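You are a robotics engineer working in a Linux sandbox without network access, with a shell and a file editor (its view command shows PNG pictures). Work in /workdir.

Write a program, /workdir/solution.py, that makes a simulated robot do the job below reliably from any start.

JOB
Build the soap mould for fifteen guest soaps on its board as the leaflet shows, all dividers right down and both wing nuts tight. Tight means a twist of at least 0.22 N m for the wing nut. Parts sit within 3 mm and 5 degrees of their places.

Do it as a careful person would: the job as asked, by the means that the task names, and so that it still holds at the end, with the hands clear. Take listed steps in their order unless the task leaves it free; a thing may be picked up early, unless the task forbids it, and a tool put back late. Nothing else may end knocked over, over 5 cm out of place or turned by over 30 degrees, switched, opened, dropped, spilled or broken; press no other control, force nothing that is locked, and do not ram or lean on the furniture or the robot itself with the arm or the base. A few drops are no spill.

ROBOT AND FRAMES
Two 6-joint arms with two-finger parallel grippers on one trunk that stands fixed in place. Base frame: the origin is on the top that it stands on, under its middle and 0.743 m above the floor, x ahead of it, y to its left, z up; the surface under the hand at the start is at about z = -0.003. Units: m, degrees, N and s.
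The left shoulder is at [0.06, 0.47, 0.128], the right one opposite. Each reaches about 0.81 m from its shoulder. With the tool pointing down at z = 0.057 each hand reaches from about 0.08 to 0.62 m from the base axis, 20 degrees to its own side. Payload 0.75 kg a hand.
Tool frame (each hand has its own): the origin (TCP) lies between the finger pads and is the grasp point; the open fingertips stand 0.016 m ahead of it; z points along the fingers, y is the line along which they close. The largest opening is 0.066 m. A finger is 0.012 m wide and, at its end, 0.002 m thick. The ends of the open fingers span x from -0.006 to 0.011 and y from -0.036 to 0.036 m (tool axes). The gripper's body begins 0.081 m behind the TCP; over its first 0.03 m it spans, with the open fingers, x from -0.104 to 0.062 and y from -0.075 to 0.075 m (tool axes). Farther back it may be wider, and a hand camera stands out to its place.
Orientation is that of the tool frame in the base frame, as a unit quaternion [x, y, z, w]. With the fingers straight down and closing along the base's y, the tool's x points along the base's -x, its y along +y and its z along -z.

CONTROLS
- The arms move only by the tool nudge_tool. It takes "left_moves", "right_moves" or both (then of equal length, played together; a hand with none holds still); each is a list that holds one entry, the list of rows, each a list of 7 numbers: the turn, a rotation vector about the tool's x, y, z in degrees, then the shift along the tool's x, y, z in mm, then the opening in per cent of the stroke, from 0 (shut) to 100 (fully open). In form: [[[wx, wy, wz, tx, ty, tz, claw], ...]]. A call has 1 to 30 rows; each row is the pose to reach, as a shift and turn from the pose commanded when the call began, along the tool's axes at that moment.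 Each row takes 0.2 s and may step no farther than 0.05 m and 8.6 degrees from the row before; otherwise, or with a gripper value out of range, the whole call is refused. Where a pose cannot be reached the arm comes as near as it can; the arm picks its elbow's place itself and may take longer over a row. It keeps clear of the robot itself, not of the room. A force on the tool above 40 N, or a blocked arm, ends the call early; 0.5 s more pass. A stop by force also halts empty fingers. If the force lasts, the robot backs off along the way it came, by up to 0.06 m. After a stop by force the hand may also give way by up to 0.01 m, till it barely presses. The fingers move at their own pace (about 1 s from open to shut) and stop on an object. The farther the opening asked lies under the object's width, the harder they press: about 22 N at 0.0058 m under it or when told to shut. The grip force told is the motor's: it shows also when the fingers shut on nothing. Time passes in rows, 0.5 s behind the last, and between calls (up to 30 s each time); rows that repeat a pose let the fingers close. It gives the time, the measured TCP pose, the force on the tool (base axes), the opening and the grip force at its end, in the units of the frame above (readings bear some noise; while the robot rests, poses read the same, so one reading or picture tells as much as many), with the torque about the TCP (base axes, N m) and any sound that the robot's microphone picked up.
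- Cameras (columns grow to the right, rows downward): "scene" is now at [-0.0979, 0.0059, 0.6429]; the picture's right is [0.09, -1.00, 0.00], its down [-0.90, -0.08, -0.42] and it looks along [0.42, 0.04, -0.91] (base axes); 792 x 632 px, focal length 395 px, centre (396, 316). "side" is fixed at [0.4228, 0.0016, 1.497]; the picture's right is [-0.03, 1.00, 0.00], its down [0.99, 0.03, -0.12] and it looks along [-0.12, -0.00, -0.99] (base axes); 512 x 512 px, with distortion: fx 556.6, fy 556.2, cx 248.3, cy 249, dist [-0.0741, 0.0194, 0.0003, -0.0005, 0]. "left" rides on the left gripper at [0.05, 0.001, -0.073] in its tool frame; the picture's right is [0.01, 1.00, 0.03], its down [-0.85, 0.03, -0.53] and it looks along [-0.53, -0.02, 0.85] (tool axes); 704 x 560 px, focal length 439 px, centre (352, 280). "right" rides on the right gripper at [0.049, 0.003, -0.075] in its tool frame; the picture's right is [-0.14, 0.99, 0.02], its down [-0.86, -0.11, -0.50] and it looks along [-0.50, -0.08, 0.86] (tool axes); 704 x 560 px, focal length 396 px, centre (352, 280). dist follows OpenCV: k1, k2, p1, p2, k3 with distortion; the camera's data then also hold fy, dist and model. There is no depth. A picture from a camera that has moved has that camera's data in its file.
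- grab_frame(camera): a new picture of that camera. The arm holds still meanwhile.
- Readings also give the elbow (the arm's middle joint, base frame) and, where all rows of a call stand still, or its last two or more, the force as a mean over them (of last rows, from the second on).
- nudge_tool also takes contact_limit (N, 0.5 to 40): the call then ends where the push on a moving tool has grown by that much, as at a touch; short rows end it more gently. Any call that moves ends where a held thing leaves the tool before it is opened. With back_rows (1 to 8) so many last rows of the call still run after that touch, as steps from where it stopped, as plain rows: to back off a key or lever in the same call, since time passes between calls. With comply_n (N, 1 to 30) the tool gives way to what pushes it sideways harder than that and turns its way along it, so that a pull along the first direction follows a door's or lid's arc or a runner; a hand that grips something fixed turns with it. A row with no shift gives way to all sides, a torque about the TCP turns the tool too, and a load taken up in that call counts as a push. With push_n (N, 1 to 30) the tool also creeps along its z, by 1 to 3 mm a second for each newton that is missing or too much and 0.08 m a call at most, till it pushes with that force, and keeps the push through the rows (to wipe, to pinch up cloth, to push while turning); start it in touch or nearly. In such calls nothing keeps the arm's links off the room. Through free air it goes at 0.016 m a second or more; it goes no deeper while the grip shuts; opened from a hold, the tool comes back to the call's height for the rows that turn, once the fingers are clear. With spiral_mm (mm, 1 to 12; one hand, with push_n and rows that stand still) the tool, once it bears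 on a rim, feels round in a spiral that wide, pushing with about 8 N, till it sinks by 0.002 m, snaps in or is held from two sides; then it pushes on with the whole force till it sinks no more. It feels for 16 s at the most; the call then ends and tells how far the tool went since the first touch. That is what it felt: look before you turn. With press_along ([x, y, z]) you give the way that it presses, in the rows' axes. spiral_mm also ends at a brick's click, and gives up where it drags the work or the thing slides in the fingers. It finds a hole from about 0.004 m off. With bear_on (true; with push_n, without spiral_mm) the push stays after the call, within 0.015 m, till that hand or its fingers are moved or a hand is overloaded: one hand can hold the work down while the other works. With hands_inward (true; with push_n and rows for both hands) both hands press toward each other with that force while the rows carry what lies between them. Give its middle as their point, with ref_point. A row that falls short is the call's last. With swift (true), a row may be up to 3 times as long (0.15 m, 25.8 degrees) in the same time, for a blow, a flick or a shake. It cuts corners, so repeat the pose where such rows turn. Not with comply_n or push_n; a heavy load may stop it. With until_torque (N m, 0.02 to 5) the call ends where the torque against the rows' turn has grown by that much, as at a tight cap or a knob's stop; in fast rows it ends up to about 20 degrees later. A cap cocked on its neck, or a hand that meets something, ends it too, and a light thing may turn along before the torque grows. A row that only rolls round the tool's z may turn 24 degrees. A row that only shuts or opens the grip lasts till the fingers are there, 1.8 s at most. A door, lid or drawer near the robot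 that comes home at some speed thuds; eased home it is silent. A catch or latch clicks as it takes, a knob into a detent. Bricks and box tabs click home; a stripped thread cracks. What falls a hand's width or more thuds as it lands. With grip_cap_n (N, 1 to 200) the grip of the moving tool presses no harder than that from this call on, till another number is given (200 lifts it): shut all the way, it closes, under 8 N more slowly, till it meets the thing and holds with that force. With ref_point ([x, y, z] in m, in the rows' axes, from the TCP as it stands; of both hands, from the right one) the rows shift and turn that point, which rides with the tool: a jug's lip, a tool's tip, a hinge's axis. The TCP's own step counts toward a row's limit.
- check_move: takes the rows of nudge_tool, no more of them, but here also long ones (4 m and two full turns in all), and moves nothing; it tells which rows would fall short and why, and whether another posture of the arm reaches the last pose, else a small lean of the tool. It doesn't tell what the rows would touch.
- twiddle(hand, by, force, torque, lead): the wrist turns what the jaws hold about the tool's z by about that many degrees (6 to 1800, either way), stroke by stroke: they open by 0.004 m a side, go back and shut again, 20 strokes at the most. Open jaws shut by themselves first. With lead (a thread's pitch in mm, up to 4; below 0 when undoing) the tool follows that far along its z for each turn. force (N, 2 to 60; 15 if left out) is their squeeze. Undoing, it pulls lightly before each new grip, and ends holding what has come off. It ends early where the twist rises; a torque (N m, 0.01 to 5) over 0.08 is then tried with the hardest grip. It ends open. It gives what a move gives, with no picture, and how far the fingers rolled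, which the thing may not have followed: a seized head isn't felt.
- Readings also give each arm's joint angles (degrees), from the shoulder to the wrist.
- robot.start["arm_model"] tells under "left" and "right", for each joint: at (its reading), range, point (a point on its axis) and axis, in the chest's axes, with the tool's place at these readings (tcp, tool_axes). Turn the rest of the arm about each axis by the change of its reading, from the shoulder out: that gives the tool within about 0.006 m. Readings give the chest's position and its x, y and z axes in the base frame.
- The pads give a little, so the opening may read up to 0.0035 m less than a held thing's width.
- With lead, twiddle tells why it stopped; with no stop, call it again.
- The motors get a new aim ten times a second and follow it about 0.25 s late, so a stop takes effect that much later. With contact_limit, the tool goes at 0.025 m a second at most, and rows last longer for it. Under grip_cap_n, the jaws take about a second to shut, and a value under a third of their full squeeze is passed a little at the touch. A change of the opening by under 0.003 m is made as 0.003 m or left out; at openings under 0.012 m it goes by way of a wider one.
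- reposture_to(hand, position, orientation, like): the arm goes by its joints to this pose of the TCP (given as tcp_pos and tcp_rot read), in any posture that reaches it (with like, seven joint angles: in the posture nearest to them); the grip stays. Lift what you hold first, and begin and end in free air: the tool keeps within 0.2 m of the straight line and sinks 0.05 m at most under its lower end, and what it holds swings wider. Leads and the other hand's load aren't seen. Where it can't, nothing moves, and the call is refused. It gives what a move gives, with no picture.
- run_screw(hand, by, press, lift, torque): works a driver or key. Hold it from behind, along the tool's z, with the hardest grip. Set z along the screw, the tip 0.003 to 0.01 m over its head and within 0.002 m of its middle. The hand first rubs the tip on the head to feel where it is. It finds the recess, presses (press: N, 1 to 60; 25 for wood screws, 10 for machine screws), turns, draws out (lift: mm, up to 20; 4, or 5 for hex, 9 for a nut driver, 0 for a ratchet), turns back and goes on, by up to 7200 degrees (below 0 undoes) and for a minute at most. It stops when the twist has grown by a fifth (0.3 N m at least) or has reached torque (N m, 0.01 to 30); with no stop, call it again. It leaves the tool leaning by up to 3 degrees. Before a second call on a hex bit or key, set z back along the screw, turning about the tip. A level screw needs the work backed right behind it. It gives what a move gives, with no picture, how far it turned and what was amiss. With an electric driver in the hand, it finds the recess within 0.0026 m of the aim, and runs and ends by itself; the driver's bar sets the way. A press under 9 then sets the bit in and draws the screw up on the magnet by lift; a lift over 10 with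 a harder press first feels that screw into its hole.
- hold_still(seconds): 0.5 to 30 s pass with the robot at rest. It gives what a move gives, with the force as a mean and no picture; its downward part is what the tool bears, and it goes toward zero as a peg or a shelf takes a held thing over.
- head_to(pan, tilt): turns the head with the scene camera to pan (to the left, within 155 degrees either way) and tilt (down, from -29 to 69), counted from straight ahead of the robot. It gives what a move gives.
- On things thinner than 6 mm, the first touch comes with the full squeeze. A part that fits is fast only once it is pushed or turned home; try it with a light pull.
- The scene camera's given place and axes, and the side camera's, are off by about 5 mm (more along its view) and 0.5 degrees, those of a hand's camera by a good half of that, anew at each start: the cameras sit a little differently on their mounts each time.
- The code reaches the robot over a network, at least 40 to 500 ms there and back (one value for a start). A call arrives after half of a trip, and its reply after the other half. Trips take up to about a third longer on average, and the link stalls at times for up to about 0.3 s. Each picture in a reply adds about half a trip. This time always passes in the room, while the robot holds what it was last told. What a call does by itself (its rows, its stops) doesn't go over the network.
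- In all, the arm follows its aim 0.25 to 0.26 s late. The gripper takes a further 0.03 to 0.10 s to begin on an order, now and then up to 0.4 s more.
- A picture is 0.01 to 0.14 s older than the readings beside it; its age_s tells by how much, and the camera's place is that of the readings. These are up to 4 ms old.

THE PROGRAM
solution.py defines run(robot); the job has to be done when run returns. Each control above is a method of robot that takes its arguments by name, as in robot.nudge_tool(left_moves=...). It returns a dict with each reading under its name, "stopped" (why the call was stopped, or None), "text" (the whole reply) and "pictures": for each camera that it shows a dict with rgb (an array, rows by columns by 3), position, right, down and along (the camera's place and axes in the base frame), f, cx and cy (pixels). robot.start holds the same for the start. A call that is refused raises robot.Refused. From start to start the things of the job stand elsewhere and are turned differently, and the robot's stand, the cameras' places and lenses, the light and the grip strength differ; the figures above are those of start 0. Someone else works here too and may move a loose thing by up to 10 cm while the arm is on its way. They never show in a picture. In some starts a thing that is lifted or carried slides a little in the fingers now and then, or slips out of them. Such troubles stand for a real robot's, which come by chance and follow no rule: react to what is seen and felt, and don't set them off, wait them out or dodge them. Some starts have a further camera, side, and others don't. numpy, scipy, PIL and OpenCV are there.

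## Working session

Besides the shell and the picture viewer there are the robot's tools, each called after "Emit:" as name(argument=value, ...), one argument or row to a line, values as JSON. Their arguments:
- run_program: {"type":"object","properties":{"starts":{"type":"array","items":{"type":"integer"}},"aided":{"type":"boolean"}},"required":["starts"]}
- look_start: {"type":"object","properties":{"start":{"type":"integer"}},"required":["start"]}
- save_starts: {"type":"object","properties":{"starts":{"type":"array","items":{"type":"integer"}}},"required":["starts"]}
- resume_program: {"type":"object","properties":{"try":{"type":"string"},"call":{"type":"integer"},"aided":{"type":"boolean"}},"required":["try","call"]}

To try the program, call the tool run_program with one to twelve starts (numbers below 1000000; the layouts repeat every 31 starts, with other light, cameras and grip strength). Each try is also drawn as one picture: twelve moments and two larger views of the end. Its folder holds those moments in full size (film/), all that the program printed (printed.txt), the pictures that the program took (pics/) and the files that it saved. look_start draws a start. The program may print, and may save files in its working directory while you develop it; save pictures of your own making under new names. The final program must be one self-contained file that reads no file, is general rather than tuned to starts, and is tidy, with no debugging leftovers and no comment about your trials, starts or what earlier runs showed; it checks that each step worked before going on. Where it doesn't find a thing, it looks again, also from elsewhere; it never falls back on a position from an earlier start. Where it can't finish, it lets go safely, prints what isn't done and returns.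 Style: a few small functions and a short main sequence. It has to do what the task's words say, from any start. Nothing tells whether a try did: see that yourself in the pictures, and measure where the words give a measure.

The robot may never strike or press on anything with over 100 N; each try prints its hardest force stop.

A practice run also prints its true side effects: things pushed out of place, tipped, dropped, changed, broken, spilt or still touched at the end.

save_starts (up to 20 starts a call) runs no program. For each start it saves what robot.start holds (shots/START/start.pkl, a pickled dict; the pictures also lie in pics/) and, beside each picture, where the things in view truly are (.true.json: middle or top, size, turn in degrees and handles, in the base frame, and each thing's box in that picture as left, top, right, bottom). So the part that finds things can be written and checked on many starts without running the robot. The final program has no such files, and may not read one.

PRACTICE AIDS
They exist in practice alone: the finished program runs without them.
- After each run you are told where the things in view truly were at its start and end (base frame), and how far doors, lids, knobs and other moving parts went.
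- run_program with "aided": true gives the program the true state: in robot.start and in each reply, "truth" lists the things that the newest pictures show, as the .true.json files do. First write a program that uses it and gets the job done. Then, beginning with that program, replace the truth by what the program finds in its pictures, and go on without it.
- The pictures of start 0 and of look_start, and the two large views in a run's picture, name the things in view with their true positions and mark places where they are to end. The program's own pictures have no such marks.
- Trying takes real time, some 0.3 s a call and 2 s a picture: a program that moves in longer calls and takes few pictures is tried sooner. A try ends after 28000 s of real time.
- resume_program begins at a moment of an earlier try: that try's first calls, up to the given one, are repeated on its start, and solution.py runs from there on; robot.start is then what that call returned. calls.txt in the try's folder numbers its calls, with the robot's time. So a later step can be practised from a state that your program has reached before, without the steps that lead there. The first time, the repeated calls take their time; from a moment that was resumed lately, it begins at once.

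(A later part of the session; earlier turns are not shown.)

```bash
cd /workdir && ls src dev && wc -l src/*.py dev/*.py && cat build.sh && cat src/a_geo.py src/b_shape.py src/c_parts.py
```

```text
dev:
an1.py
an2.py
an3.py
an4.py
an5.py
an6.py
an7.py
cl.py
eng.py
f1.py
f2.py
f3.py
f4.py
foot.py
g1.py
g2.py
g3.py
g4.py
g5.py
g6.py
h1.py
h2.py
k1.py
k2.py
lib0.py
lib1.py
m1.py
m2.py
m3.py
m4.py
m5.py
m6.py
m7.py
n1.py
n2.py
p1.py
r1.py
res.py
state.py
sub.py
t.py
tr.py
v.py
vis1.py
z.py

src:
a_geo.py
b_shape.py
c_parts.py
d_fit.py
d_zfind.py
e_kin.py
f_arm.py
g_look.py
h_plan.py
i_move.py
j_nuts.py
    76 src/a_geo.py
   126 src/b_shape.py
    34 src/c_parts.py
   142 src/d_fit.py
   133 src/d_zfind.py
    47 src/e_kin.py
   218 src/f_arm.py
   176 src/g_look.py
   103 src/h_plan.py
   219 src/i_move.py
    68 src/j_nuts.py
    17 dev/an1.py
    17 dev/an2.py
    44 dev/an3.py
    32 dev/an4.py
    29 dev/an5.py
     6 dev/an6.py
    16 dev/an7.py
     9 dev/cl.py
    91 dev/eng.py
     9 dev/f1.py
    21 dev/f2.py
     8 dev/f3.py
    19 dev/f4.py
    65 dev/foot.py
     9 dev/g1.py
    13 dev/g2.py
    16 dev/g3.py
    27 dev/g4.py
    21 dev/g5.py
    49 dev/g6.py
    34 dev/h1.py
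    11 dev/h2.py
    21 dev/k1.py
    14 dev/k2.py
    31 dev/lib0.py
    96 dev/lib1.py
    28 dev/m1.py
    24 dev/m2.py
     9 dev/m3.py
    12 dev/m4.py
    19 dev/m5.py
    38 dev/m6.py
    17 dev/m7.py
    13 dev/n1.py
    17 dev/n2.py
    34 dev/p1.py
    15 dev/r1.py
     7 dev/res.py
     1 dev/state.py
    14 dev/sub.py
     8 dev/t.py
    10 dev/tr.py
    14 dev/v.py
    65 dev/vis1.py
    12 dev/z.py
  2424 total
#!/bin/sh
# build.sh [dev main file]
cd /workdir
cat src/*.py > solution.py
if [ -n "$1" ]; then cat dev/foot.py "$@" >> solution.py; fi
python3 -m py_compile solution.py && wc -l solution.py
"""Builds the soap mould: long walls, end walls, dividers, clamp bars, wing nuts.

Every thing has a model made of convex solids. The models' edges are fitted to the pictures, which
places the things and the hands' cameras far better than the arms' readings do.
"""
from copy import copy
from itertools import product

import cv2
import numpy as np
from numpy.linalg import inv, norm
from scipy.optimize import least_squares
from scipy.spatial import ConvexHull
from scipy.spatial.transform import Rotation

MM = 1e-3
DEG = np.pi / 180


class Trouble(Exception):
    """A step did not come out as it should."""


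# ---------------------------------------------------------------- poses (4 x 4 matrices)

def rotation(vector):
    return cv2.Rodrigues(np.asarray(vector, float))[0]


def rotvec(R):
    return Rotation.from_matrix(R[..., :3, :3]).as_rotvec()


def pose(position=(0, 0, 0), R=np.eye(3)):
    T = np.eye(4)
    T[:3, :3], T[:3, 3] = R[:3, :3], position
    return T


def shift(x=0, y=0, z=0):
    """A shift by millimetres."""
    return pose(np.array([x, y, z]) * MM)


def turn(x=0, y=0, z=0):
    """A turn by a rotation vector in degrees."""
    return pose(R=rotation(np.array([x, y, z]) * DEG))


def motion(step):
    return pose(step[:3], rotation(step[3:]))


def apply(T, points):
    return points @ T[:3, :3].T + T[:3, 3]


def gap(A, B):
    """Shift and turn that lead from pose A to pose B, in the outer axes."""
    return np.r_[B[:3, 3] - A[:3, 3], rotvec(B[:3, :3] @ A[:3, :3].T)]


def blend(A, B, share):
    step = gap(A, B) * share
    return pose(A[:3, 3] + step[:3], rotation(step[3:]) @ A[:3, :3])


def spread(x, y, z, rx, ry, rz):
    """How far a pose may be off, from millimetres and degrees."""
    return np.array([x * MM, y * MM, z * MM, rx * DEG, ry * DEG, rz * DEG])


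def unit(vectors):
    return vectors / np.maximum(norm(vectors, axis=-1, keepdims=True), 1e-12)


# ---------------------------------------------------------------- models of the things

# Colours against the table's: log brightness, red over blue, green over both.
TABLE, WOOD, PLANK, DARK_WOOD = (0, 0, 0), (.15, .85, .07), (0, .95, .06), (-.25, 1.05, .08)
MAT, PLATE, HOLE = (.4, .32, -.12), (.4, .35, 0), (-1, .85, .07)
BLACK, STEEL, UNSEEN = (-1.6, .2, 0), (np.nan, np.nan, np.nan), (-9, 0, 0)
AMPLE = 30 * MM


def box(x0, x1, y0, y1, z0, z1):
    return np.array(list(product((x0, x1), (y0, y1), (z0, z1))), float)


def rod(x, y, radius, z0, z1, sides=10):
    angles = np.arange(sides) * 2 * np.pi / sides
    return np.array([(x + radius * np.cos(a), y + radius * np.sin(a), z) for a in angles for z in (z0, z1)])


def slab(outline, half):
    return np.array([(x, y, z) for x, z in outline for y in (-half, half)], float)


def lands(half, middles, width):
    """The stretches that are left between slots."""
    ends = [-half] + [m + s * width / 2 for m in middles for s in (-1, 1)] + [half]
    return list(zip(ends[::2], ends[1::2]))


def hull(corners):
    """The face planes and the edges of a convex solid."""
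    planes = ConvexHull(corners).equations
    planes = planes[np.unique(planes.round(5) + 0., axis=0, return_index=True)[1]]
    touch = (abs(corners @ planes[:, :3].T + planes[:, 3]) < 1e-7).astype(int)
    return planes, corners[np.argwhere(np.triu(touch @ touch.T >= 2, 1))]


class Shape:
    """Convex solids, given as (colour, corners in mm), with sample points on their edges."""

    def __init__(self, solids):
        self.colours = np.array([colour for colour, _ in solids], float)
        self.corners = [corners * MM for _, corners in solids]
        low, high = np.vstack(self.corners).min(0), np.vstack(self.corners).max(0)
        self.size, self.middle, self.radius = high - low, (high + low) / 2, norm(high - low) / 2
        self.planes, edges = zip(*map(hull, self.corners))
        samples = []
        for colour, own_edges in zip(self.colours, edges):
            for a, b in own_edges:
                count = int(2.5 * np.sqrt(max(0, norm(b - a) / MM - .8)))
                samples += [(a + (b - a) * k / (count + 1), unit(b - a), colour) for k in range(1, count + 1)]
        samples = np.swapaxes(samples, 0, 1)
        self.points, self.ways, self.paints = samples[:, ~self.seam(*samples)]
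        self.feelers = np.vstack([self.points, [corners.mean(0) for corners in self.corners]])

    def seam(self, points, ways, paints):
        """Which edge points lie where solids of one colour join without showing an edge."""
        first = unit(np.cross(ways, [.31, .57, .76]))
        ring = points + .01 * MM * np.array([np.cos(a) * first + np.sin(a) * np.cross(ways, first) for a in np.arange(32) * np.pi / 16])
        inside = np.any([((ring @ planes[:, :3].T + planes[:, 3]).max(2) < 0) & (paints == colour).all(1)
                         for planes, colour in zip(self.planes, self.colours)], axis=0)
        return np.isin(inside.sum(0), (16, 32))

    def distance(self, points):
        """How near the nearest of the points comes, up to AMPLE; below zero if it lies inside."""
        points = points[(abs(points - self.middle) - self.size / 2).max(1) < AMPLE]
        if not len(points):
            return AMPLE
        return min(AMPLE, *((points @ p[:, :3].T + p[:, 3]).max(1).min() for p in self.planes))


class Body:
    def __init__(self, shape, T):
        self.shape, self.T = shape, T

    @property
    def middle(self):
        return apply(self.T, self.shape.middle)

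    @property
    def points(self):
        return apply(self.T, self.shape.points)


def clearance(bodies, others):
    """The least distance between two lists of bodies, up to AMPLE."""
    least, middles = AMPLE, np.array([other.middle for other in others]).reshape(-1, 3)
    for body in bodies:
        for other, apart in zip(others, norm(middles - body.middle, axis=1)):
            if apart < body.shape.radius + other.shape.radius + least:
                T = inv(other.T) @ body.T
                least = min(least, other.shape.distance(apply(T, body.shape.feelers)),
                            body.shape.distance(apply(inv(T), other.shape.feelers)))
    return least


def entry(planes, eye, rays):
    """Where rays from one eye enter a convex solid; infinite if they miss. Also the face."""
    slope = rays @ planes[:, :3].T
    slope[slope == 0] = 1e-12
    reach = -(planes[:, :3] @ eye + planes[:, 3]) / slope
    near = np.where(slope < 0, reach, -np.inf)
    depth = near.max(1)
    hit = (depth > 0) & (depth < np.where(slope > 0, reach, np.inf).min(1))
    return np.where(hit, depth, np.inf), near.argmax(1)


def trace(view, bodies, pixels):
    """What the model shows at these pixels: depth, colour and the surface's normal."""
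    rays = view.rays(pixels)
    depth, colour = np.full(len(rays), 9.), np.zeros((len(rays), 3))
    normal = np.tile([0., 0, 1], (len(rays), 1))
    for body in bodies:
        eye, R = apply(inv(body.T), view.T[:3, 3]), body.T[:3, :3]
        for corners, planes, paint in zip(body.shape.corners, body.shape.planes, body.shape.colours):
            spots, far = view.project(apply(body.T, corners))
            if far.max() < 0:
                continue
            low, high = (spots.min(0), spots.max(0)) if far.min() > MM else (-np.inf, np.inf)
            some = np.flatnonzero(((pixels >= low) & (pixels <= high)).all(1))
            reach, face = entry(planes, eye, rays[some] @ R)
            first = reach < depth[some]
            some = some[first]
            depth[some], colour[some], normal[some] = reach[first], paint, planes[face[first], :3] @ R.T
    return depth, colour, normal


CROSSINGS, LANES, STUDS, STUD_TOP, BOARD_HEIGHT = (-64.5, -21.5, 21.5, 64.5), (-19.5, 19.5), (-127, 127), 73, 17
BOARD = Shape([(PLANK, box(-154.3, 154.3, -87.3, 87.3, -16.2, -.5)), (MAT, box(-106, 106, -57, 57, -.02, 0))]
              + [(STEEL, rod(x, y, 3, 0, 21)) for x in (-70, 70) for y in (-67, 67)]
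              + [(STEEL, rod(x, 0, 3, 0, STUD_TOP)) for x in STUDS]
              + [(UNSEEN, box(s * 154, s * 178, -13, 13, -17, -2)) for s in (-1, 1)])
LONG_WALL = Shape([(WOOD, box(-142, 142, -9, 4, 0, 45))]
                  + [(WOOD, box(a, b, 4, 9, 0, 45)) for a, b in lands(142, (-112, 112), 13)]
                  + [(HOLE, rod(x, -1, 3.5, 45, 45.02, 14)) for x in (-70, 70)])
END_WALL = Shape([(WOOD, box(-61.5, 61.5, -6, 6, 0, 45))] + [(HOLE, box(x - 2, x + 2, 2, 6.02, -.02, 45.02)) for x in LANES])
LONG_DIVIDER = Shape([(PLATE, box(-109.5, 109.5, -1.5, 1.5, 0, 25.5))]
                     + [(PLATE, box(a, b, -1.5, 1.5, 25.5, 52)) for a, b in lands(109.5, CROSSINGS, 4)])
SHORT_DIVIDER = Shape([(PLATE, box(-56.5, 56.5, -1.5, 1.5, 26.5, 52))]
                      + [(PLATE, box(a, b, -1.5, 1.5, 0, 26.5)) for a, b in lands(56.5, LANES, 4)])
BAR = Shape([(DARK_WOOD, box(-86, 86, -12, 12, 9, 21)), (HOLE, rod(0, 0, 3.8, 21, 21.02, 14))]
            + [(DARK_WOOD, box(s * 77, s * 86, -12, 12, 0, 9)) for s in (-1, 1)])
WING = [(6, 1), (14, 6.6), (18, 13), (17.3, 19), (14.2, 20.7), (9.5, 19.4), (6, 10.5)]
NUT = Shape([(STEEL, rod(0, 0, 6.5, 0, 10.3, 14)), (BLACK, rod(0, 0, 3.1, -.02, 10.32, 12))]
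            + [(STEEL, slab(np.multiply(WING, (s, 1)), 1.2)) for s in (-1, 1)])
RACK_BLOCK, RACK_FLOOR = (PLANK, box(-50, 50, -109, 109, 0, 18)), 4
RACK_SLOTS = list(zip([LONG_DIVIDER] * 2 + [SHORT_DIVIDER] * 4, range(90, -91, -36)))
RACK = Shape([RACK_BLOCK])
FULL_RACK = Shape([(STEEL, RACK_BLOCK[1])] + [(PLATE, box(-.5, .5, -.5, .5, 0, 1) * shape.size / MM + [0, y, RACK_FLOOR])
                                              for shape, y in RACK_SLOTS])
LEAFLET = Shape([(PLATE, np.r_[box(-210, 210, 0, 1, 1, 1), box(-210, 210, 191, 192, 264, 264)][::2])])
FOOT_PLATE = Shape([(UNSEEN, box(-200, 108, -112, 112, 0, 7))])
PEDESTAL = Shape([(UNSEEN, rod(0, 0, 75, 0, 85)), (UNSEEN, rod(0, 0, 58, 85, 150))])
MAST = Shape([(UNSEEN, rod(0, 0, 55, 0, 40)), (UNSEEN, np.r_[rod(0, 0, 35, 0, 0), rod(-60, 0, 35, 400, 400)][::2])])
FINGER = Shape([(BLACK, np.r_[box(-1.2, 8.9, 0, 1.6, 17.2, 17.2), box(-19.6, 19, 5, 24.3, -34, -34)][::2]),
                (UNSEEN, np.r_[box(-19.6, 19, 4, 20, -33, -33)[::2], box(-28, 28, 0, 23, -58, -80)])])
HAND = Shape([(UNSEEN, box(-24, 22, -75, 75, -106, -80)), (UNSEEN, box(22, 62, -13, 13, -100, -80)),
              (UNSEEN, box(-106, 20, -24, 24, -150, -97)), (UNSEEN, rod(0, 0, 44, -228, -135, 8))])
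LINK = Shape([(UNSEEN, rod(0, 0, 38, 0, 300, 6))])
```

```bash
cd /workdir && cat src/d_fit.py src/d_zfind.py src/e_kin.py
```

```text
# ---------------------------------------------------------------- fitting models to pictures

def sample(image, pixels):
    """The picture's values at an array of pixel positions."""
    flat = pixels.reshape(-1, 2).astype(np.float32)
    padded = np.resize(flat, (len(flat) // 1000 + 1, 1000, 2))
    values = cv2.remap(image, padded, None, cv2.INTER_LINEAR, borderMode=cv2.BORDER_REPLICATE)
    return values.reshape(-1, *image.shape[2:])[:len(flat)].reshape(pixels.shape[:-1] + image.shape[2:])


def tones(rgb):
    """Log brightness, red over blue, green over both."""
    return np.log(rgb + 8.) @ np.float32([[1 / 3, 1, -.5], [1 / 3, 0, 1], [1 / 3, -1, -.5]])


def camera_pose(picture):
    axes = np.c_[picture['right'], picture['down'], picture['along']]
    return pose(picture['position'], Rotation.from_matrix(axes).as_matrix())


class View:
    """A picture with the pose of its camera."""

    def __init__(self, picture, T):
        self.T, self.f = T, picture['f']
        self.centre = np.array([picture['cx'], picture['cy']]) - .5
        self.rgb = cv2.GaussianBlur(np.asarray(picture['rgb'], np.float32), (0, 0), .7)

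    def project(self, points):
        local = (points - self.T[:3, 3]) @ self.T[:3, :3]
        return local[..., :2] / np.maximum(local[..., 2:], MM) * self.f + self.centre, local[..., 2]

    def pixel(self, point):
        """The width of a pixel at this point."""
        return max(.05, self.project(point)[1]) / self.f

    def rays(self, pixels):
        return np.c_[(pixels - self.centre) / self.f, np.ones(len(pixels))] @ self.T[:3, :3].T

    def shows(self, pixels):
        return ((pixels > 3) & (pixels < 2 * self.centre - 3)).all(-1)


class Edges:
    """The points of the bodies' edges that a view should show, with the contrast to expect."""

    def __init__(self, view, bodies, others):
        owner = np.concatenate([np.full(len(b.shape.points), k) for k, b in enumerate(bodies)])
        points = np.vstack([apply(b.T, b.shape.points) for b in bodies])
        ways = np.vstack([b.shape.ways @ b.T[:3, :3].T for b in bodies])
        pixels, far = view.project(points)
        along = view.project(points + ways * 1e-5)[0] - pixels
        seen = view.shows(pixels) & (far > .02) & (norm(along, axis=1) * far / view.f > .25e-5)
        owner, points, pixels, far, along = (a[seen] for a in (owner, points, pixels, far, unit(along)))
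        across = along @ [[0, 1], [-1, 0]]
        probes = pixels + np.array([-2.2, -.03, .03, 2.2])[:, None, None] * across
        depth, colour, normal = (a.reshape(4, len(points), *a.shape[1:])
                                 for a in trace(view, [*bodies, *others], probes.reshape(-1, 2)))
        colour[..., 0] -= .38 * (1 - np.clip(normal[..., 2], 0, 1))
        alike = (abs(np.diff(np.nan_to_num(colour[..., 1], nan=5), axis=0)) < .01) \
            & ((normal[1:] * normal[:-1]).sum(2) > .75) & ~(abs(np.diff(colour[..., 0], axis=0)) > .3)
        keep = (abs(depth[1:3].min(0) - far) < .6 * MM) & ~(colour[..., 0] < -5).any(0) \
            & (~alike[1] | (abs(depth[1] - depth[2]) > 5 * MM))
        self.view = view
        self.owner, self.points, self.pixels, self.far = owner[keep], points[keep], pixels[keep], far[keep]
        self.across, self.along, self.contrast = across[keep], along[keep], (colour[2] - colour[1])[keep]
        self.plain = (abs(np.nan_to_num(self.contrast, nan=1)) > [.35, .25, .1]).any(1)
        self.worth = np.where(alike[0] & alike[2], 1, .2)[keep] * np.where(self.plain, 1, .3)

    def search(self, reach):
        """Finds the picture's edges of fitting contrast within reach pixels of each point."""
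        steps = np.arange(-reach - 1.5, reach + 1.6, .5)
        line = self.pixels[:, None] + steps[:, None] * self.across[:, None]
        rgb = sum(sample(self.view.rgb, line + k * self.along[:, None]) for k in (-1.2, 0, 1.2)) / 3
        slope = norm(rgb[:, 2:] - rgb[:, :-2], axis=2)
        change = tones(rgb[:, 4:]) - tones(rgb[:, :-4])
        want = np.nan_to_num(self.contrast)[:, None]
        coloured = abs(want[..., 1]) > .4
        right = np.where(coloured, change[..., 1] * np.sign(want[..., 1]) > .15 * abs(change[..., 0]),
                         (abs(want[..., 0]) < .4) | (change[..., 0] * want[..., 0] > 0))
        before, here, after = slope[:, :-2], slope[:, 1:-1], slope[:, 2:]
        size = norm(change * [1, .7, 1], axis=2) ** 2
        self.strength = size / (size + .1 ** 2) * (right & (here > before) & (here >= after))
        self.offset = steps[2:-2] + .25 * np.clip((before - after) / np.minimum(before - 2 * here + after, -1e-6), -1, 1)

    def match(self, moved, width):
        """The edge nearest to each moved point, and how far it is believed."""
        belief = self.strength / (1 + ((self.offset - moved[:, None]) / width) ** 2) ** 2
        rows, best = np.arange(len(belief)), belief.argmax(1)
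        return self.offset[rows, best], belief[rows, best]

    def slopes(self, bodies, groups):
        """How many pixels each point moves across its edge when a group moves by its spread."""
        view = self.view
        lean = -((self.pixels - view.centre) * self.across).sum(1) / view.f
        push = np.c_[self.across, lean] @ view.T[:3, :3].T * (view.f / self.far)[:, None]
        columns = []
        for group in groups:
            sign = np.array([b in group.members for b in bodies], float)[self.owner] - (view in group.members)
            R, lever = group.T[:3, :3], self.points - group.T[:3, 3]
            columns.append(np.c_[push @ R, np.cross(lever, push) @ R] * sign[:, None] * group.spread)
        return np.hstack(columns)


class Group:
    """Bodies and views that a fit may move as one, about the frame T."""

    def __init__(self, members, T, spread):
        self.members, self.T, self.spread = members, T, spread

    def move(self, step):
        change = self.T @ motion(step * self.spread) @ inv(self.T)
        for member in (self, *self.members):
            member.T = change @ member.T


def fit(views, bodies, groups, others=(), reaches=(8, 3)):
    """Moves the groups until the bodies' edges lie on the pictures' edges; others only hide things.

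    Gives for each body the share of its plain edge points that found an edge, and their number.
    """
    total = np.zeros(6 * len(groups))
    for reach in reaches:
        sets = [Edges(view, bodies, others) for view in views]
        slopes = [edges.slopes(bodies, groups) for edges in sets]
        J, worth = np.vstack(slopes), np.concatenate([edges.worth for edges in sets])
        for edges in sets:
            edges.search(reach)
        step = np.zeros_like(total)
        for width in np.geomspace(reach, max(.7, reach / 8), 10):
            found, belief = np.hstack([edges.match(s @ step, width) for edges, s in zip(sets, slopes)])
            weighted = J.T * (belief * worth / max(.7, width / 2) ** 2)
            step = np.linalg.solve(weighted @ J + np.eye(len(step)), weighted @ found - total)
        total += step
        for group, part in zip(groups, step.reshape(-1, 6)):
            group.move(part)
    belief = np.concatenate([edges.match(s @ step, 1.5)[1] for edges, s in zip(sets, slopes)])
    owner = np.concatenate([edges.owner for edges in sets])
    count = np.bincount(owner, worth, len(bodies))
    return np.bincount(owner, worth * (belief > .2), len(bodies)) / np.maximum(count, 1), count


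# ---------------------------------------------------------------- finding things

def outline(view, bodies):
    """The pixels that these bodies cover."""
    mask = np.zeros(view.rgb.shape[:2], np.uint8)
    for body in bodies:
        for corners in body.shape.corners:
            spots, far = view.project(apply(body.T, corners))
            if far.min() > 2 * MM:
                cv2.fillConvexPoly(mask, cv2.convexHull(spots.round().astype(np.int32)), 1)
    return mask > 0


def spots_of(poses, points):
    """The points under each of many poses."""
    return np.einsum('kij,nj->kni', poses[:, :3, :3], points, optimize=True) + poses[:, None, :3, 3]


def grown(mask, pixels):
    return cv2.dilate(mask.astype(np.uint8), cv2.getStructuringElement(cv2.MORPH_ELLIPSE, (2 * pixels + 1,) * 2)) > 0


def table_top(bare):
    """The convex area that the larger patches of bare table span."""
    _, labels, facts, _ = cv2.connectedComponentsWithStats((~grown(~bare, 2)).astype(np.uint8))
    large = (labels > 0) & (facts[labels, 4] >= facts[1:, 4].max(initial=0) / 20)
    top = np.zeros(bare.shape, np.uint8)
    if large.any():
        cv2.fillConvexPoly(top, cv2.convexHull(cv2.findNonZero(large.astype(np.uint8))), 1)
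    return top > 0


def specks(mask, size):
    """The patches of a mask that are about as long as size, in pixels."""
    _, labels, facts, _ = cv2.connectedComponentsWithStats(grown(mask, max(1, round(size / 25))).astype(np.uint8))
    length = facts[:, 2:4].max(1)
    return (labels > 0) & ((length > size / 3) & (length < 1.7 * size) & (facts[:, 4] > size ** 2 / 14))[labels]


def unlike(shape, poses, count):
    """Of ranked poses, the first few that differ from each other, and as many again at other places."""
    ends = spots_of(poses, shape.middle + np.outer([-.5, .5], shape.size * [1, 0, 0]))
    scale, chosen = np.clip(shape.size / 10, 4 * MM, 15 * MM), []
    differing, elsewhere = np.ones((2, len(poses)), bool)
    for left in [differing] * count + [elsewhere] * count:
        for k in np.flatnonzero(left)[:1]:
            chosen.append(k)
            for order in [ends[k]] if shape is NUT else [ends[k], ends[k, ::-1]]:
                differing &= norm((ends - order) @ poses[k, :3, :3] / scale, axis=2).max(1) > 1
            elsewhere &= norm((ends - ends[k]).mean(1), axis=1) > .04
    return chosen


class Clues:
    """Where a picture shows wood, something pale or anything but the table, and where it has edges."""

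    def __init__(self, view, known):
        self.view, self.known = view, known
        tone = tones(view.rgb)
        lit = tone[..., 0] > np.percentile(tone[..., 0], 90) - 1.1
        table = np.median(tone[lit & (tone[..., 1] <= np.percentile(tone[lit, 1], 20))], axis=0)
        light, warm, _ = np.moveaxis(tone - table, -1, 0)
        black = (light < -.75) & (warm < .6)
        kinds = [warm > .5, (warm > .13) & (warm < .7), (warm > .13) | (light > .35)]
        bare = ~kinds[2] & ~black
        self.top = ~grown(~table_top(bare & lit), 3)
        covered = outline(view, known)
        hidden = black | (covered & ~kinds[0]) | outline(view, [body for body in known if body.shape.colours[0, 1] > .5])
        self.kinds = np.float32([np.where(hidden, .5, kind) for kind in kinds])
        dx, dy = (cv2.Sobel(tone, -1, *order, scale=.25) for order in ((1, 0), (0, 1)))
        steps = [((dy * np.cos(a) - dx * np.sin(a)) ** 2).sum(2) for a in np.arange(8) * np.pi / 8]
        whole = (dx ** 2 + dy ** 2).sum(2)
        self.edges = np.float32([(step / (whole + .07 ** 2)) ** 3 for step in steps])
        self.odd, self.sharp = (mask & ~grown(covered, 3) for mask in (~bare, whole > .2 ** 2))

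    def likely(self, shape, across):
        """Where the middle of a shape may show that is so many pixels across."""
        if shape is not NUT:
            return (self.kinds[2] > .6) & (self.top | (shape is LEAFLET))
        seeds = self.sharp if across > 45 else specks(self.odd, across)
        return grown(seeds, round(across / 7)) & self.top

    def rate(self, maps, shape, poses, count):
        """How well colours and edges bear out each pose, judged by so many of the shape's points."""
        usable = np.flatnonzero(~(shape.paints[:, 0] < -5))
        some = np.random.default_rng(0).permutation(usable)[:count]
        kind = np.select([shape.paints[some, 1] > .5, shape.paints[some, 2] < 0], [0, 1], 2)
        pixels = self.view.project(spots_of(poses, shape.points[some]))[0]
        along = self.view.project(spots_of(poses, shape.points[some] + MM * shape.ways[some]))[0] - pixels
        slant = np.round(np.arctan2(along[..., 1], along[..., 0]) * 8 / np.pi).astype(int) % 8
        shown = self.view.shows(pixels)
        u, v = np.moveaxis(np.where(shown[..., None], pixels + .5, 0).astype(int), -1, 0)
        return np.where(shown, maps[kind, v, u] * (1 + maps[3 + slant, v, u]), .5).mean(1)

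    def guesses(self, shape, rest, near, radius):
        """Poses of a shape that lies like rest, turned any way, within radius of near; the likeliest first."""
        pixel = self.view.pixel(near)
        step = max(1.5 * pixel, shape.radius / 40, MM)
        grid = np.mgrid[-radius:radius:step, -radius:radius:step].reshape(2, -1).T
        grid = grid[(norm(grid, axis=1) < radius) & (grid[:, 0] + near[0] > -.07)] + near[:2]
        grid = np.c_[grid, np.full(len(grid), apply(rest, shape.middle)[2])]
        spots = self.view.project(grid)[0]
        grid = grid[self.view.shows(spots) & (sample(np.float32(self.likely(shape, 2 * shape.radius / pixel)), spots) > .5)]
        grid = grid[trace(self.view, self.known, self.view.project(grid)[0])[0] > self.view.project(grid)[1]]
        turns = about(2, np.linspace(0, 2 * np.pi, 2 * int(2 * shape.radius / step), endpoint=False)) @ rest[:3, :3]
        poses = np.tile(np.eye(4, dtype=np.float32), (len(grid), len(turns), 1, 1))
        poses[..., :3, :3], poses[..., :3, 3] = turns, grid[:, None] - turns @ shape.middle
        return self.rank(shape, poses.reshape(-1, 4, 4), step / pixel)

    def rank(self, shape, poses, blur):
        """The likeliest of poses that lie about blur pixels apart, and their scores."""
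        slack = cv2.getStructuringElement(cv2.MORPH_ELLIPSE, (2 * round(.6 * blur) + 1,) * 2)
        maps = np.array([cv2.GaussianBlur(cv2.dilate(m, slack), (0, 0), .5 * blur) for m in (*self.kinds, *self.edges)])
        for count, kept in ((8, 50000), (40, 5000), (300, 5000)):
            scores = np.concatenate([self.rate(maps, shape, some, count) for some in np.array_split(poses, len(poses) // 20000 + 1)])
            poses = poses[np.argsort(-scores)[:kept]]
        return poses.astype(float), np.sort(scores)[::-1]

    def find(self, shape, rests, near, radius, tries=5):
        """The body of this shape that fits the picture best, and the share of its edges that were found."""
        found, reach = [(0, 0, None)], max(4, round(4 * MM / self.view.pixel(near)))
        for rest in rests:
            poses, scores = self.guesses(shape, rest, near, radius)
            for k in unlike(shape, poses, tries):
                body = Body(shape, poses[k])
                if clearance([body], self.known) > -6 * MM:
                    group = Group([body], pose(body.middle), spread(3, 3, 2, 0, 0, .17 / shape.radius))
                    share, count = fit([self.view], [body], [group], self.known, (reach, 3, 2))
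                    found.append((share[0] * scores[k] * (count[0] > 15), share[0], body))
        _, share, body = max(found, key=lambda entry: entry[0])
        return body, share


# ---------------------------------------------------------------- the arms

UPPER_ARM, FOREARM, HAND_LENGTH, ELBOW_SET = np.hypot(.3, .06), .3, .1998, np.arctan(.2)
LOWEST, HIGHEST = np.array([-165, -95, 26, -130, 10, -171]) * DEG, np.array([165, 66, 172, 130, 123, 171]) * DEG


def about(axis, angles):
    cross, angles = np.cross(np.eye(3), np.eye(3)[axis]), np.asarray(angles)[..., None, None]
    return np.eye(3) + np.sin(angles) * cross + (1 - np.cos(angles)) * (cross @ cross)


def forward(shoulder, joints):
    """The tool's pose at these joint angles."""
    swing, lift, elbow, twist, bend, roll = np.moveaxis(joints, -1, 0)
    plane = about(2, swing)
    forearm = plane @ about(1, lift + elbow)
    T = np.zeros(swing.shape + (4, 4)) + np.eye(4)
    T[..., :3, :3] = forearm @ about(2, twist) @ about(1, bend) @ about(2, roll)
    T[..., :3, 3] = (shoulder + UPPER_ARM * (plane @ about(1, lift + ELBOW_SET))[..., 2]
                     + FOREARM * forearm[..., 2] + HAND_LENGTH * T[..., :3, 2])
    return T


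def inverse(shoulder, T):
    """The joint angles for a pose; out of reach, the elbow comes out straight."""
    x, y, z = np.moveaxis(T[..., :3, 3] - HAND_LENGTH * T[..., :3, 2] - shoulder, -1, 0)
    fold = np.arccos(np.clip((x * x + y * y + z * z - UPPER_ARM ** 2 - FOREARM ** 2) / (2 * UPPER_ARM * FOREARM), -1, 1))
    swing, elbow = np.arctan2(y, x), fold + ELBOW_SET
    lift = (np.arctan2(np.hypot(x, y), z) - ELBOW_SET
            - np.arctan2(FOREARM * np.sin(fold), UPPER_ARM + FOREARM * np.cos(fold)))
    W = np.swapaxes(about(2, swing) @ about(1, lift + elbow), -1, -2) @ T[..., :3, :3]
    return np.stack([swing, lift, elbow, np.arctan2(W[..., 1, 2], W[..., 0, 2]),
                     np.arccos(np.clip(W[..., 2, 2], -1, 1)), np.arctan2(W[..., 2, 1], -W[..., 2, 0])], -1)


def wrist_radius(joints):
    lift, elbow = joints[..., 1], joints[..., 2]
    return UPPER_ARM * np.sin(lift + ELBOW_SET) + FOREARM * np.sin(lift + elbow)


def strain(joints):
    """How awkward a posture is; infinite beyond the joints' ranges or with the wrist above the shoulder."""
    margin = np.minimum(joints - LOWEST, HIGHEST - joints) / (np.array([30, 10, 25, 70, 25, 20]) * DEG)
    margin = np.concatenate([margin, (wrist_radius(joints)[..., None] - .1) / .08], axis=-1)
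    return np.where(margin.min(-1) > 0, (np.maximum(0, 1 - margin) ** 2).sum(-1), np.inf)
```

```bash
cd /workdir && cat src/f_arm.py
```

```text
OPEN, MIRROR = 66, np.diag([1., -1, 1, 1])
HOME = np.array([0, -20, 95, 0, 105, 0]) * DEG


def fingers(T, opening):
    return [Body(FINGER, T @ side @ shift(y=opening / 2)) for side in (np.eye(4), MIRROR)]


class Arm:
    """One arm. Its poses and joint angles are true ones: the readings plus what the cameras found amiss."""

    def __init__(self, cell, side):
        self.cell, self.side = cell, side
        self.told_shoulder = self.shoulder = np.array([.06, .47 if side == 'left' else -.47, .128])
        self.usual_offsets = self.offsets = np.zeros(6)
        self.mount = inv(self.told_pose) @ camera_pose(cell.first[side])
        self.sent, self.sure = None, False  # the joint angles last commanded, and whether they are known exactly
        self.lead = np.zeros(6)  # what the command needs beyond the usual
        self.claw, self.load, self.grip = OPEN, None, None

    def read(self, name):
        return self.cell.reading[f'{self.side}_{name}']

    @property
    def told_pose(self):
        return pose(self.read('tcp_pos'), Rotation.from_quat(self.read('tcp_rot')).as_matrix())

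    @property
    def told_joints(self):
        return inverse(self.told_shoulder, self.told_pose)

    @property
    def joints(self):
        return self.told_joints + self.offsets

    @property
    def T(self):
        return forward(self.shoulder, self.joints)

    @property
    def opening(self):
        return self.read('opening') / MM

    @property
    def other(self):
        return next(arm for arm in self.cell.arms if arm is not self)

    def solve(self, T):
        return inverse(self.shoulder, T)

    def bodies(self, joints=None, opening=None):
        """Two fingers, the hand and the forearm."""
        joints = self.joints if joints is None else joints
        T = forward(self.shoulder, joints)
        forearm = forward(self.shoulder, joints * [1, 1, 1, 0, 0, 0]) @ pose((0, 0, -FOREARM - HAND_LENGTH))
        return fingers(T, self.opening if opening is None else opening) + [Body(HAND, T), Body(LINK, forearm)]

    def room(self, joints):
        """How far the arm and its load would be from everything else."""
        moving = self.bodies(joints)
        if self.load:
            moving.append(Body(self.load.shape, forward(self.shoulder, joints) @ self.grip))
        return self.cell.room(moving, self.other.bodies(), self.load)

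    def rows(self, commands, claw):
        """The argument that takes the tool through these commanded joint angles."""
        steps = inv(forward(self.told_shoulder, self.sent)) @ forward(self.told_shoulder, np.array(commands))
        moves = np.c_[rotvec(steps) / DEG, steps[:, :3, 3] / MM, np.full(len(steps), min(claw / OPEN, 1) * 100)]
        return {f'{self.side}_moves': [moves.tolist()]}

    def allowed(self, joints):
        """Whether the robot lets the hand come this near to its own body."""
        if norm(forward(0, joints)[:2, 3]) > .2:
            return True
        above = np.r_[joints[0], HOME[1:5], joints[5]]
        path = [*np.linspace(self.sent, above, 8)[1:], *np.linspace(above, self.command(joints), 5)[1:]]
        return 'fall short' not in self.cell.robot.check_move(**self.rows(path, 52))['text']

    def send(self, commands, claw=None, **options):
        """Plays commanded joint angles, putting in rows where a step is too long."""
        self.claw, rows = self.claw if claw is None else claw, []
        for before, after in zip([self.sent, *commands], commands):
            poses = forward(self.told_shoulder, np.linspace(before, after, 5))
            step = 4 * max(max(norm(g[:3]) / .04, norm(g[3:]) / (7.5 * DEG)) for g in map(gap, poses, poses[1:]))
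            rows += list(np.linspace(before, after, int(step) + 2)[1:])
        for first in range(0, len(rows), 30):
            stopped = self.cell.call('nudge_tool', **self.rows(rows[first:first + 30], self.claw), **options)
            self.sent = rows[first:first + 30][-1]
            if stopped or 'out of reach' in self.cell.reading['text']:
                self.load = None if 'left the tool' in str(stopped) else self.load
                self.sent, self.sure = self.command(self.joints), False
                raise Trouble(f'the {self.side} arm was stopped: {stopped or "out of reach"}')

    def command(self, joints, ways=0):
        """The command that brings joints here that move these ways; it is ahead by what gravity and friction take."""
        heights = forward(0, joints + 1e-4 * np.eye(7, 6))[:, 2] @ [0, 0, -.12, 1]
        lever = (heights[6] - heights[:6]) / 1e-4 * (1 + (1200 * self.load.shape.size.prod() if self.load else 0))
        gravity = [0, .16, -.16, 0, 0, 0] - lever * [0, 3.1, .7, 5.4, 3.1, 0]
        friction = [.15, .19, .42, .17, .2, .18] + abs(lever) * [0, 1.8, .1, 0, 0, 0]
        return joints - self.offsets + self.lead + (gravity + ways * friction) * DEG

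    def drive(self, path, claw=None):
        """Goes through these joint angles."""
        commands = [self.sent]
        for start, end in zip([self.joints, *path], path):
            ways = np.sign((end - start).round(5))
            first = self.command(start, ways)
            commands += [first] * int(abs(first - commands[-1]).max() > .5 * DEG) + [self.command(end, ways)]
        self.send(commands[1:] + commands[-1:] * 2, claw)

    def dither(self, goal, chosen=1):
        """Shakes the chosen joints less and less about their goal, so that friction lets them rest there."""
        self.send([self.command(goal + share * chosen * .2 * DEG, np.clip(share, -1, 1) * chosen)
                   for share in (3, -3, 2.2, -1.5, 1, -.7, .4, -.2, 0, 0)])
        self.lead = self.lead + .4 * np.clip(goal - self.joints, -.5 * DEG, .5 * DEG)

    def line(self, goal, step=.02, **options):
        """Takes the tool straight to a pose."""
        start = self.T
        count = int(norm(gap(start, goal) * [1, 1, 1, .15, .15, .15]) / step) + 1
        self.drive([self.solve(blend(start, goal, (k + 1) / count)) for k in range(count)], **options)

    def creep(self, goal):
        """Takes the tool to a pose, the last of the way in small steps, and no farther than to a firm touch."""
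        start = self.T
        way = max(norm(gap(start, goal)[:3]) / MM, 6)
        self.line(blend(start, goal, 1 - 6 / way), .004)
        free = self.read('force')[2]
        for left in (4, 2, 0):
            self.line(blend(start, goal, 1 - left / way))
            if self.read('force')[2] > min(free + 10, 20):
                self.drive([self.joints])
                break

    def route(self, goal):
        """Joint angles on a free way to the goal: direct, in an arch, or by way of the rest posture."""
        start, routes = self.joints, []
        for first, last in ((0, 0), (8, 8), (0, 20), (20, 0), (20, 20), (35, 35)):
            routes.append([start, start - [0, first * DEG, 0, 0, 0, 0], goal - [0, last * DEG, 0, 0, 0, 0], goal])
        routes += [[*r[:2], np.r_[start[0], HOME[1:5], start[5]], np.r_[goal[0], HOME[1:5], goal[5]], *r[2:]] for r in routes]
        wanted, best = min(20 * MM, self.room(start) - 2 * MM, self.room(goal) - 2 * MM), (-1, None)
        for stations in routes:
            if wrist_radius(np.array(stations)).min() < .06:
                continue
            path = np.vstack([np.linspace(a, b, int(np.ceil(norm((b - a) * [1, 1, 1, .5, .5, .4]) / (3.5 * DEG))) + 1)[1:]
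                              for a, b in zip(stations, stations[1:])] + [goal])[:-1]
            room = min(map(self.room, path), default=AMPLE)
            best = max(best, (room, path), key=lambda pair: pair[0])
            if room >= wanted:
                break
        if best[0] < min(wanted - 3 * MM, 4 * MM):
            raise Trouble(f'the {self.side} arm has no free way')
        return best[1]

    def travel(self, goal, claw=None):
        path, self.lead = self.route(goal), np.zeros(6)
        self.drive(path if len(path) else [goal], claw)

    def park(self):
        """Goes to the rest posture; if the command is in doubt, it is set anew there."""
        self.offsets = self.usual_offsets
        if self.sent is not None and abs(self.joints - HOME).max() > 8 * DEG:
            self.travel(HOME)
        if not self.sure:
            T, signs = forward(self.told_shoulder, HOME), [-1, 1, 1, -1, 1, -1] if self.side == 'left' else 1
            self.cell.call('reposture_to', hand=self.side, position=T[:3, 3].tolist(),
                           orientation=Rotation.from_matrix(T[:3, :3]).as_quat().tolist(),
                           like=np.insert(HOME * signs / DEG, 2, 0).tolist())
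            self.sent, self.sure = HOME, True

    def set_claw(self, claw):
        self.send([self.sent] * 4, claw)

    def view(self):
        return View(self.cell.picture(self.side), self.T @ self.mount)

    def seen_at(self, view):
        """Takes over the pose that a fit has found for this hand's camera."""
        self.offsets = self.solve(view.T @ inv(self.mount)) - self.told_joints


class Cell:
    """The robot, and what it knows of the things on the table."""

    def __init__(self, robot):
        self.robot, self.reading, self.first = robot, robot.start, robot.start['pictures']
        self.arms = [Arm(self, side) for side in ('left', 'right')]
        self.table, self.board = 0, None
        self.mould, self.loose, self.fixtures = [], [], []
        self.ghosts = []  # what looked like a part from afar, but was none

    def call(self, control, **arguments):
        self.reading = getattr(self.robot, control)(**arguments)
        for arm in self.arms:
            if arm.load:
                arm.load.T = arm.T @ arm.grip
        return self.reading['stopped']

    def picture(self, camera):
        return self.robot.grab_frame(camera=camera)['pictures'][camera]

    def overview(self, pan=0):
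        self.call('head_to', pan=pan, tilt=64)
        picture = self.picture('scene')
        return View(picture, camera_pose(picture))

    def things(self, *apart):
        return [body for body in self.mould + self.loose + self.fixtures if body not in apart]

    def hands(self):
        return [body for arm in self.arms for body in arm.bodies()]

    def room(self, bodies, extra=(), apart=None):
        """How far these bodies are from the table and the things, apart from one."""
        return min(min(body.points[:, 2].min() for body in bodies) - self.table,
                   clearance(bodies, [*self.things(apart), *extra]))
```

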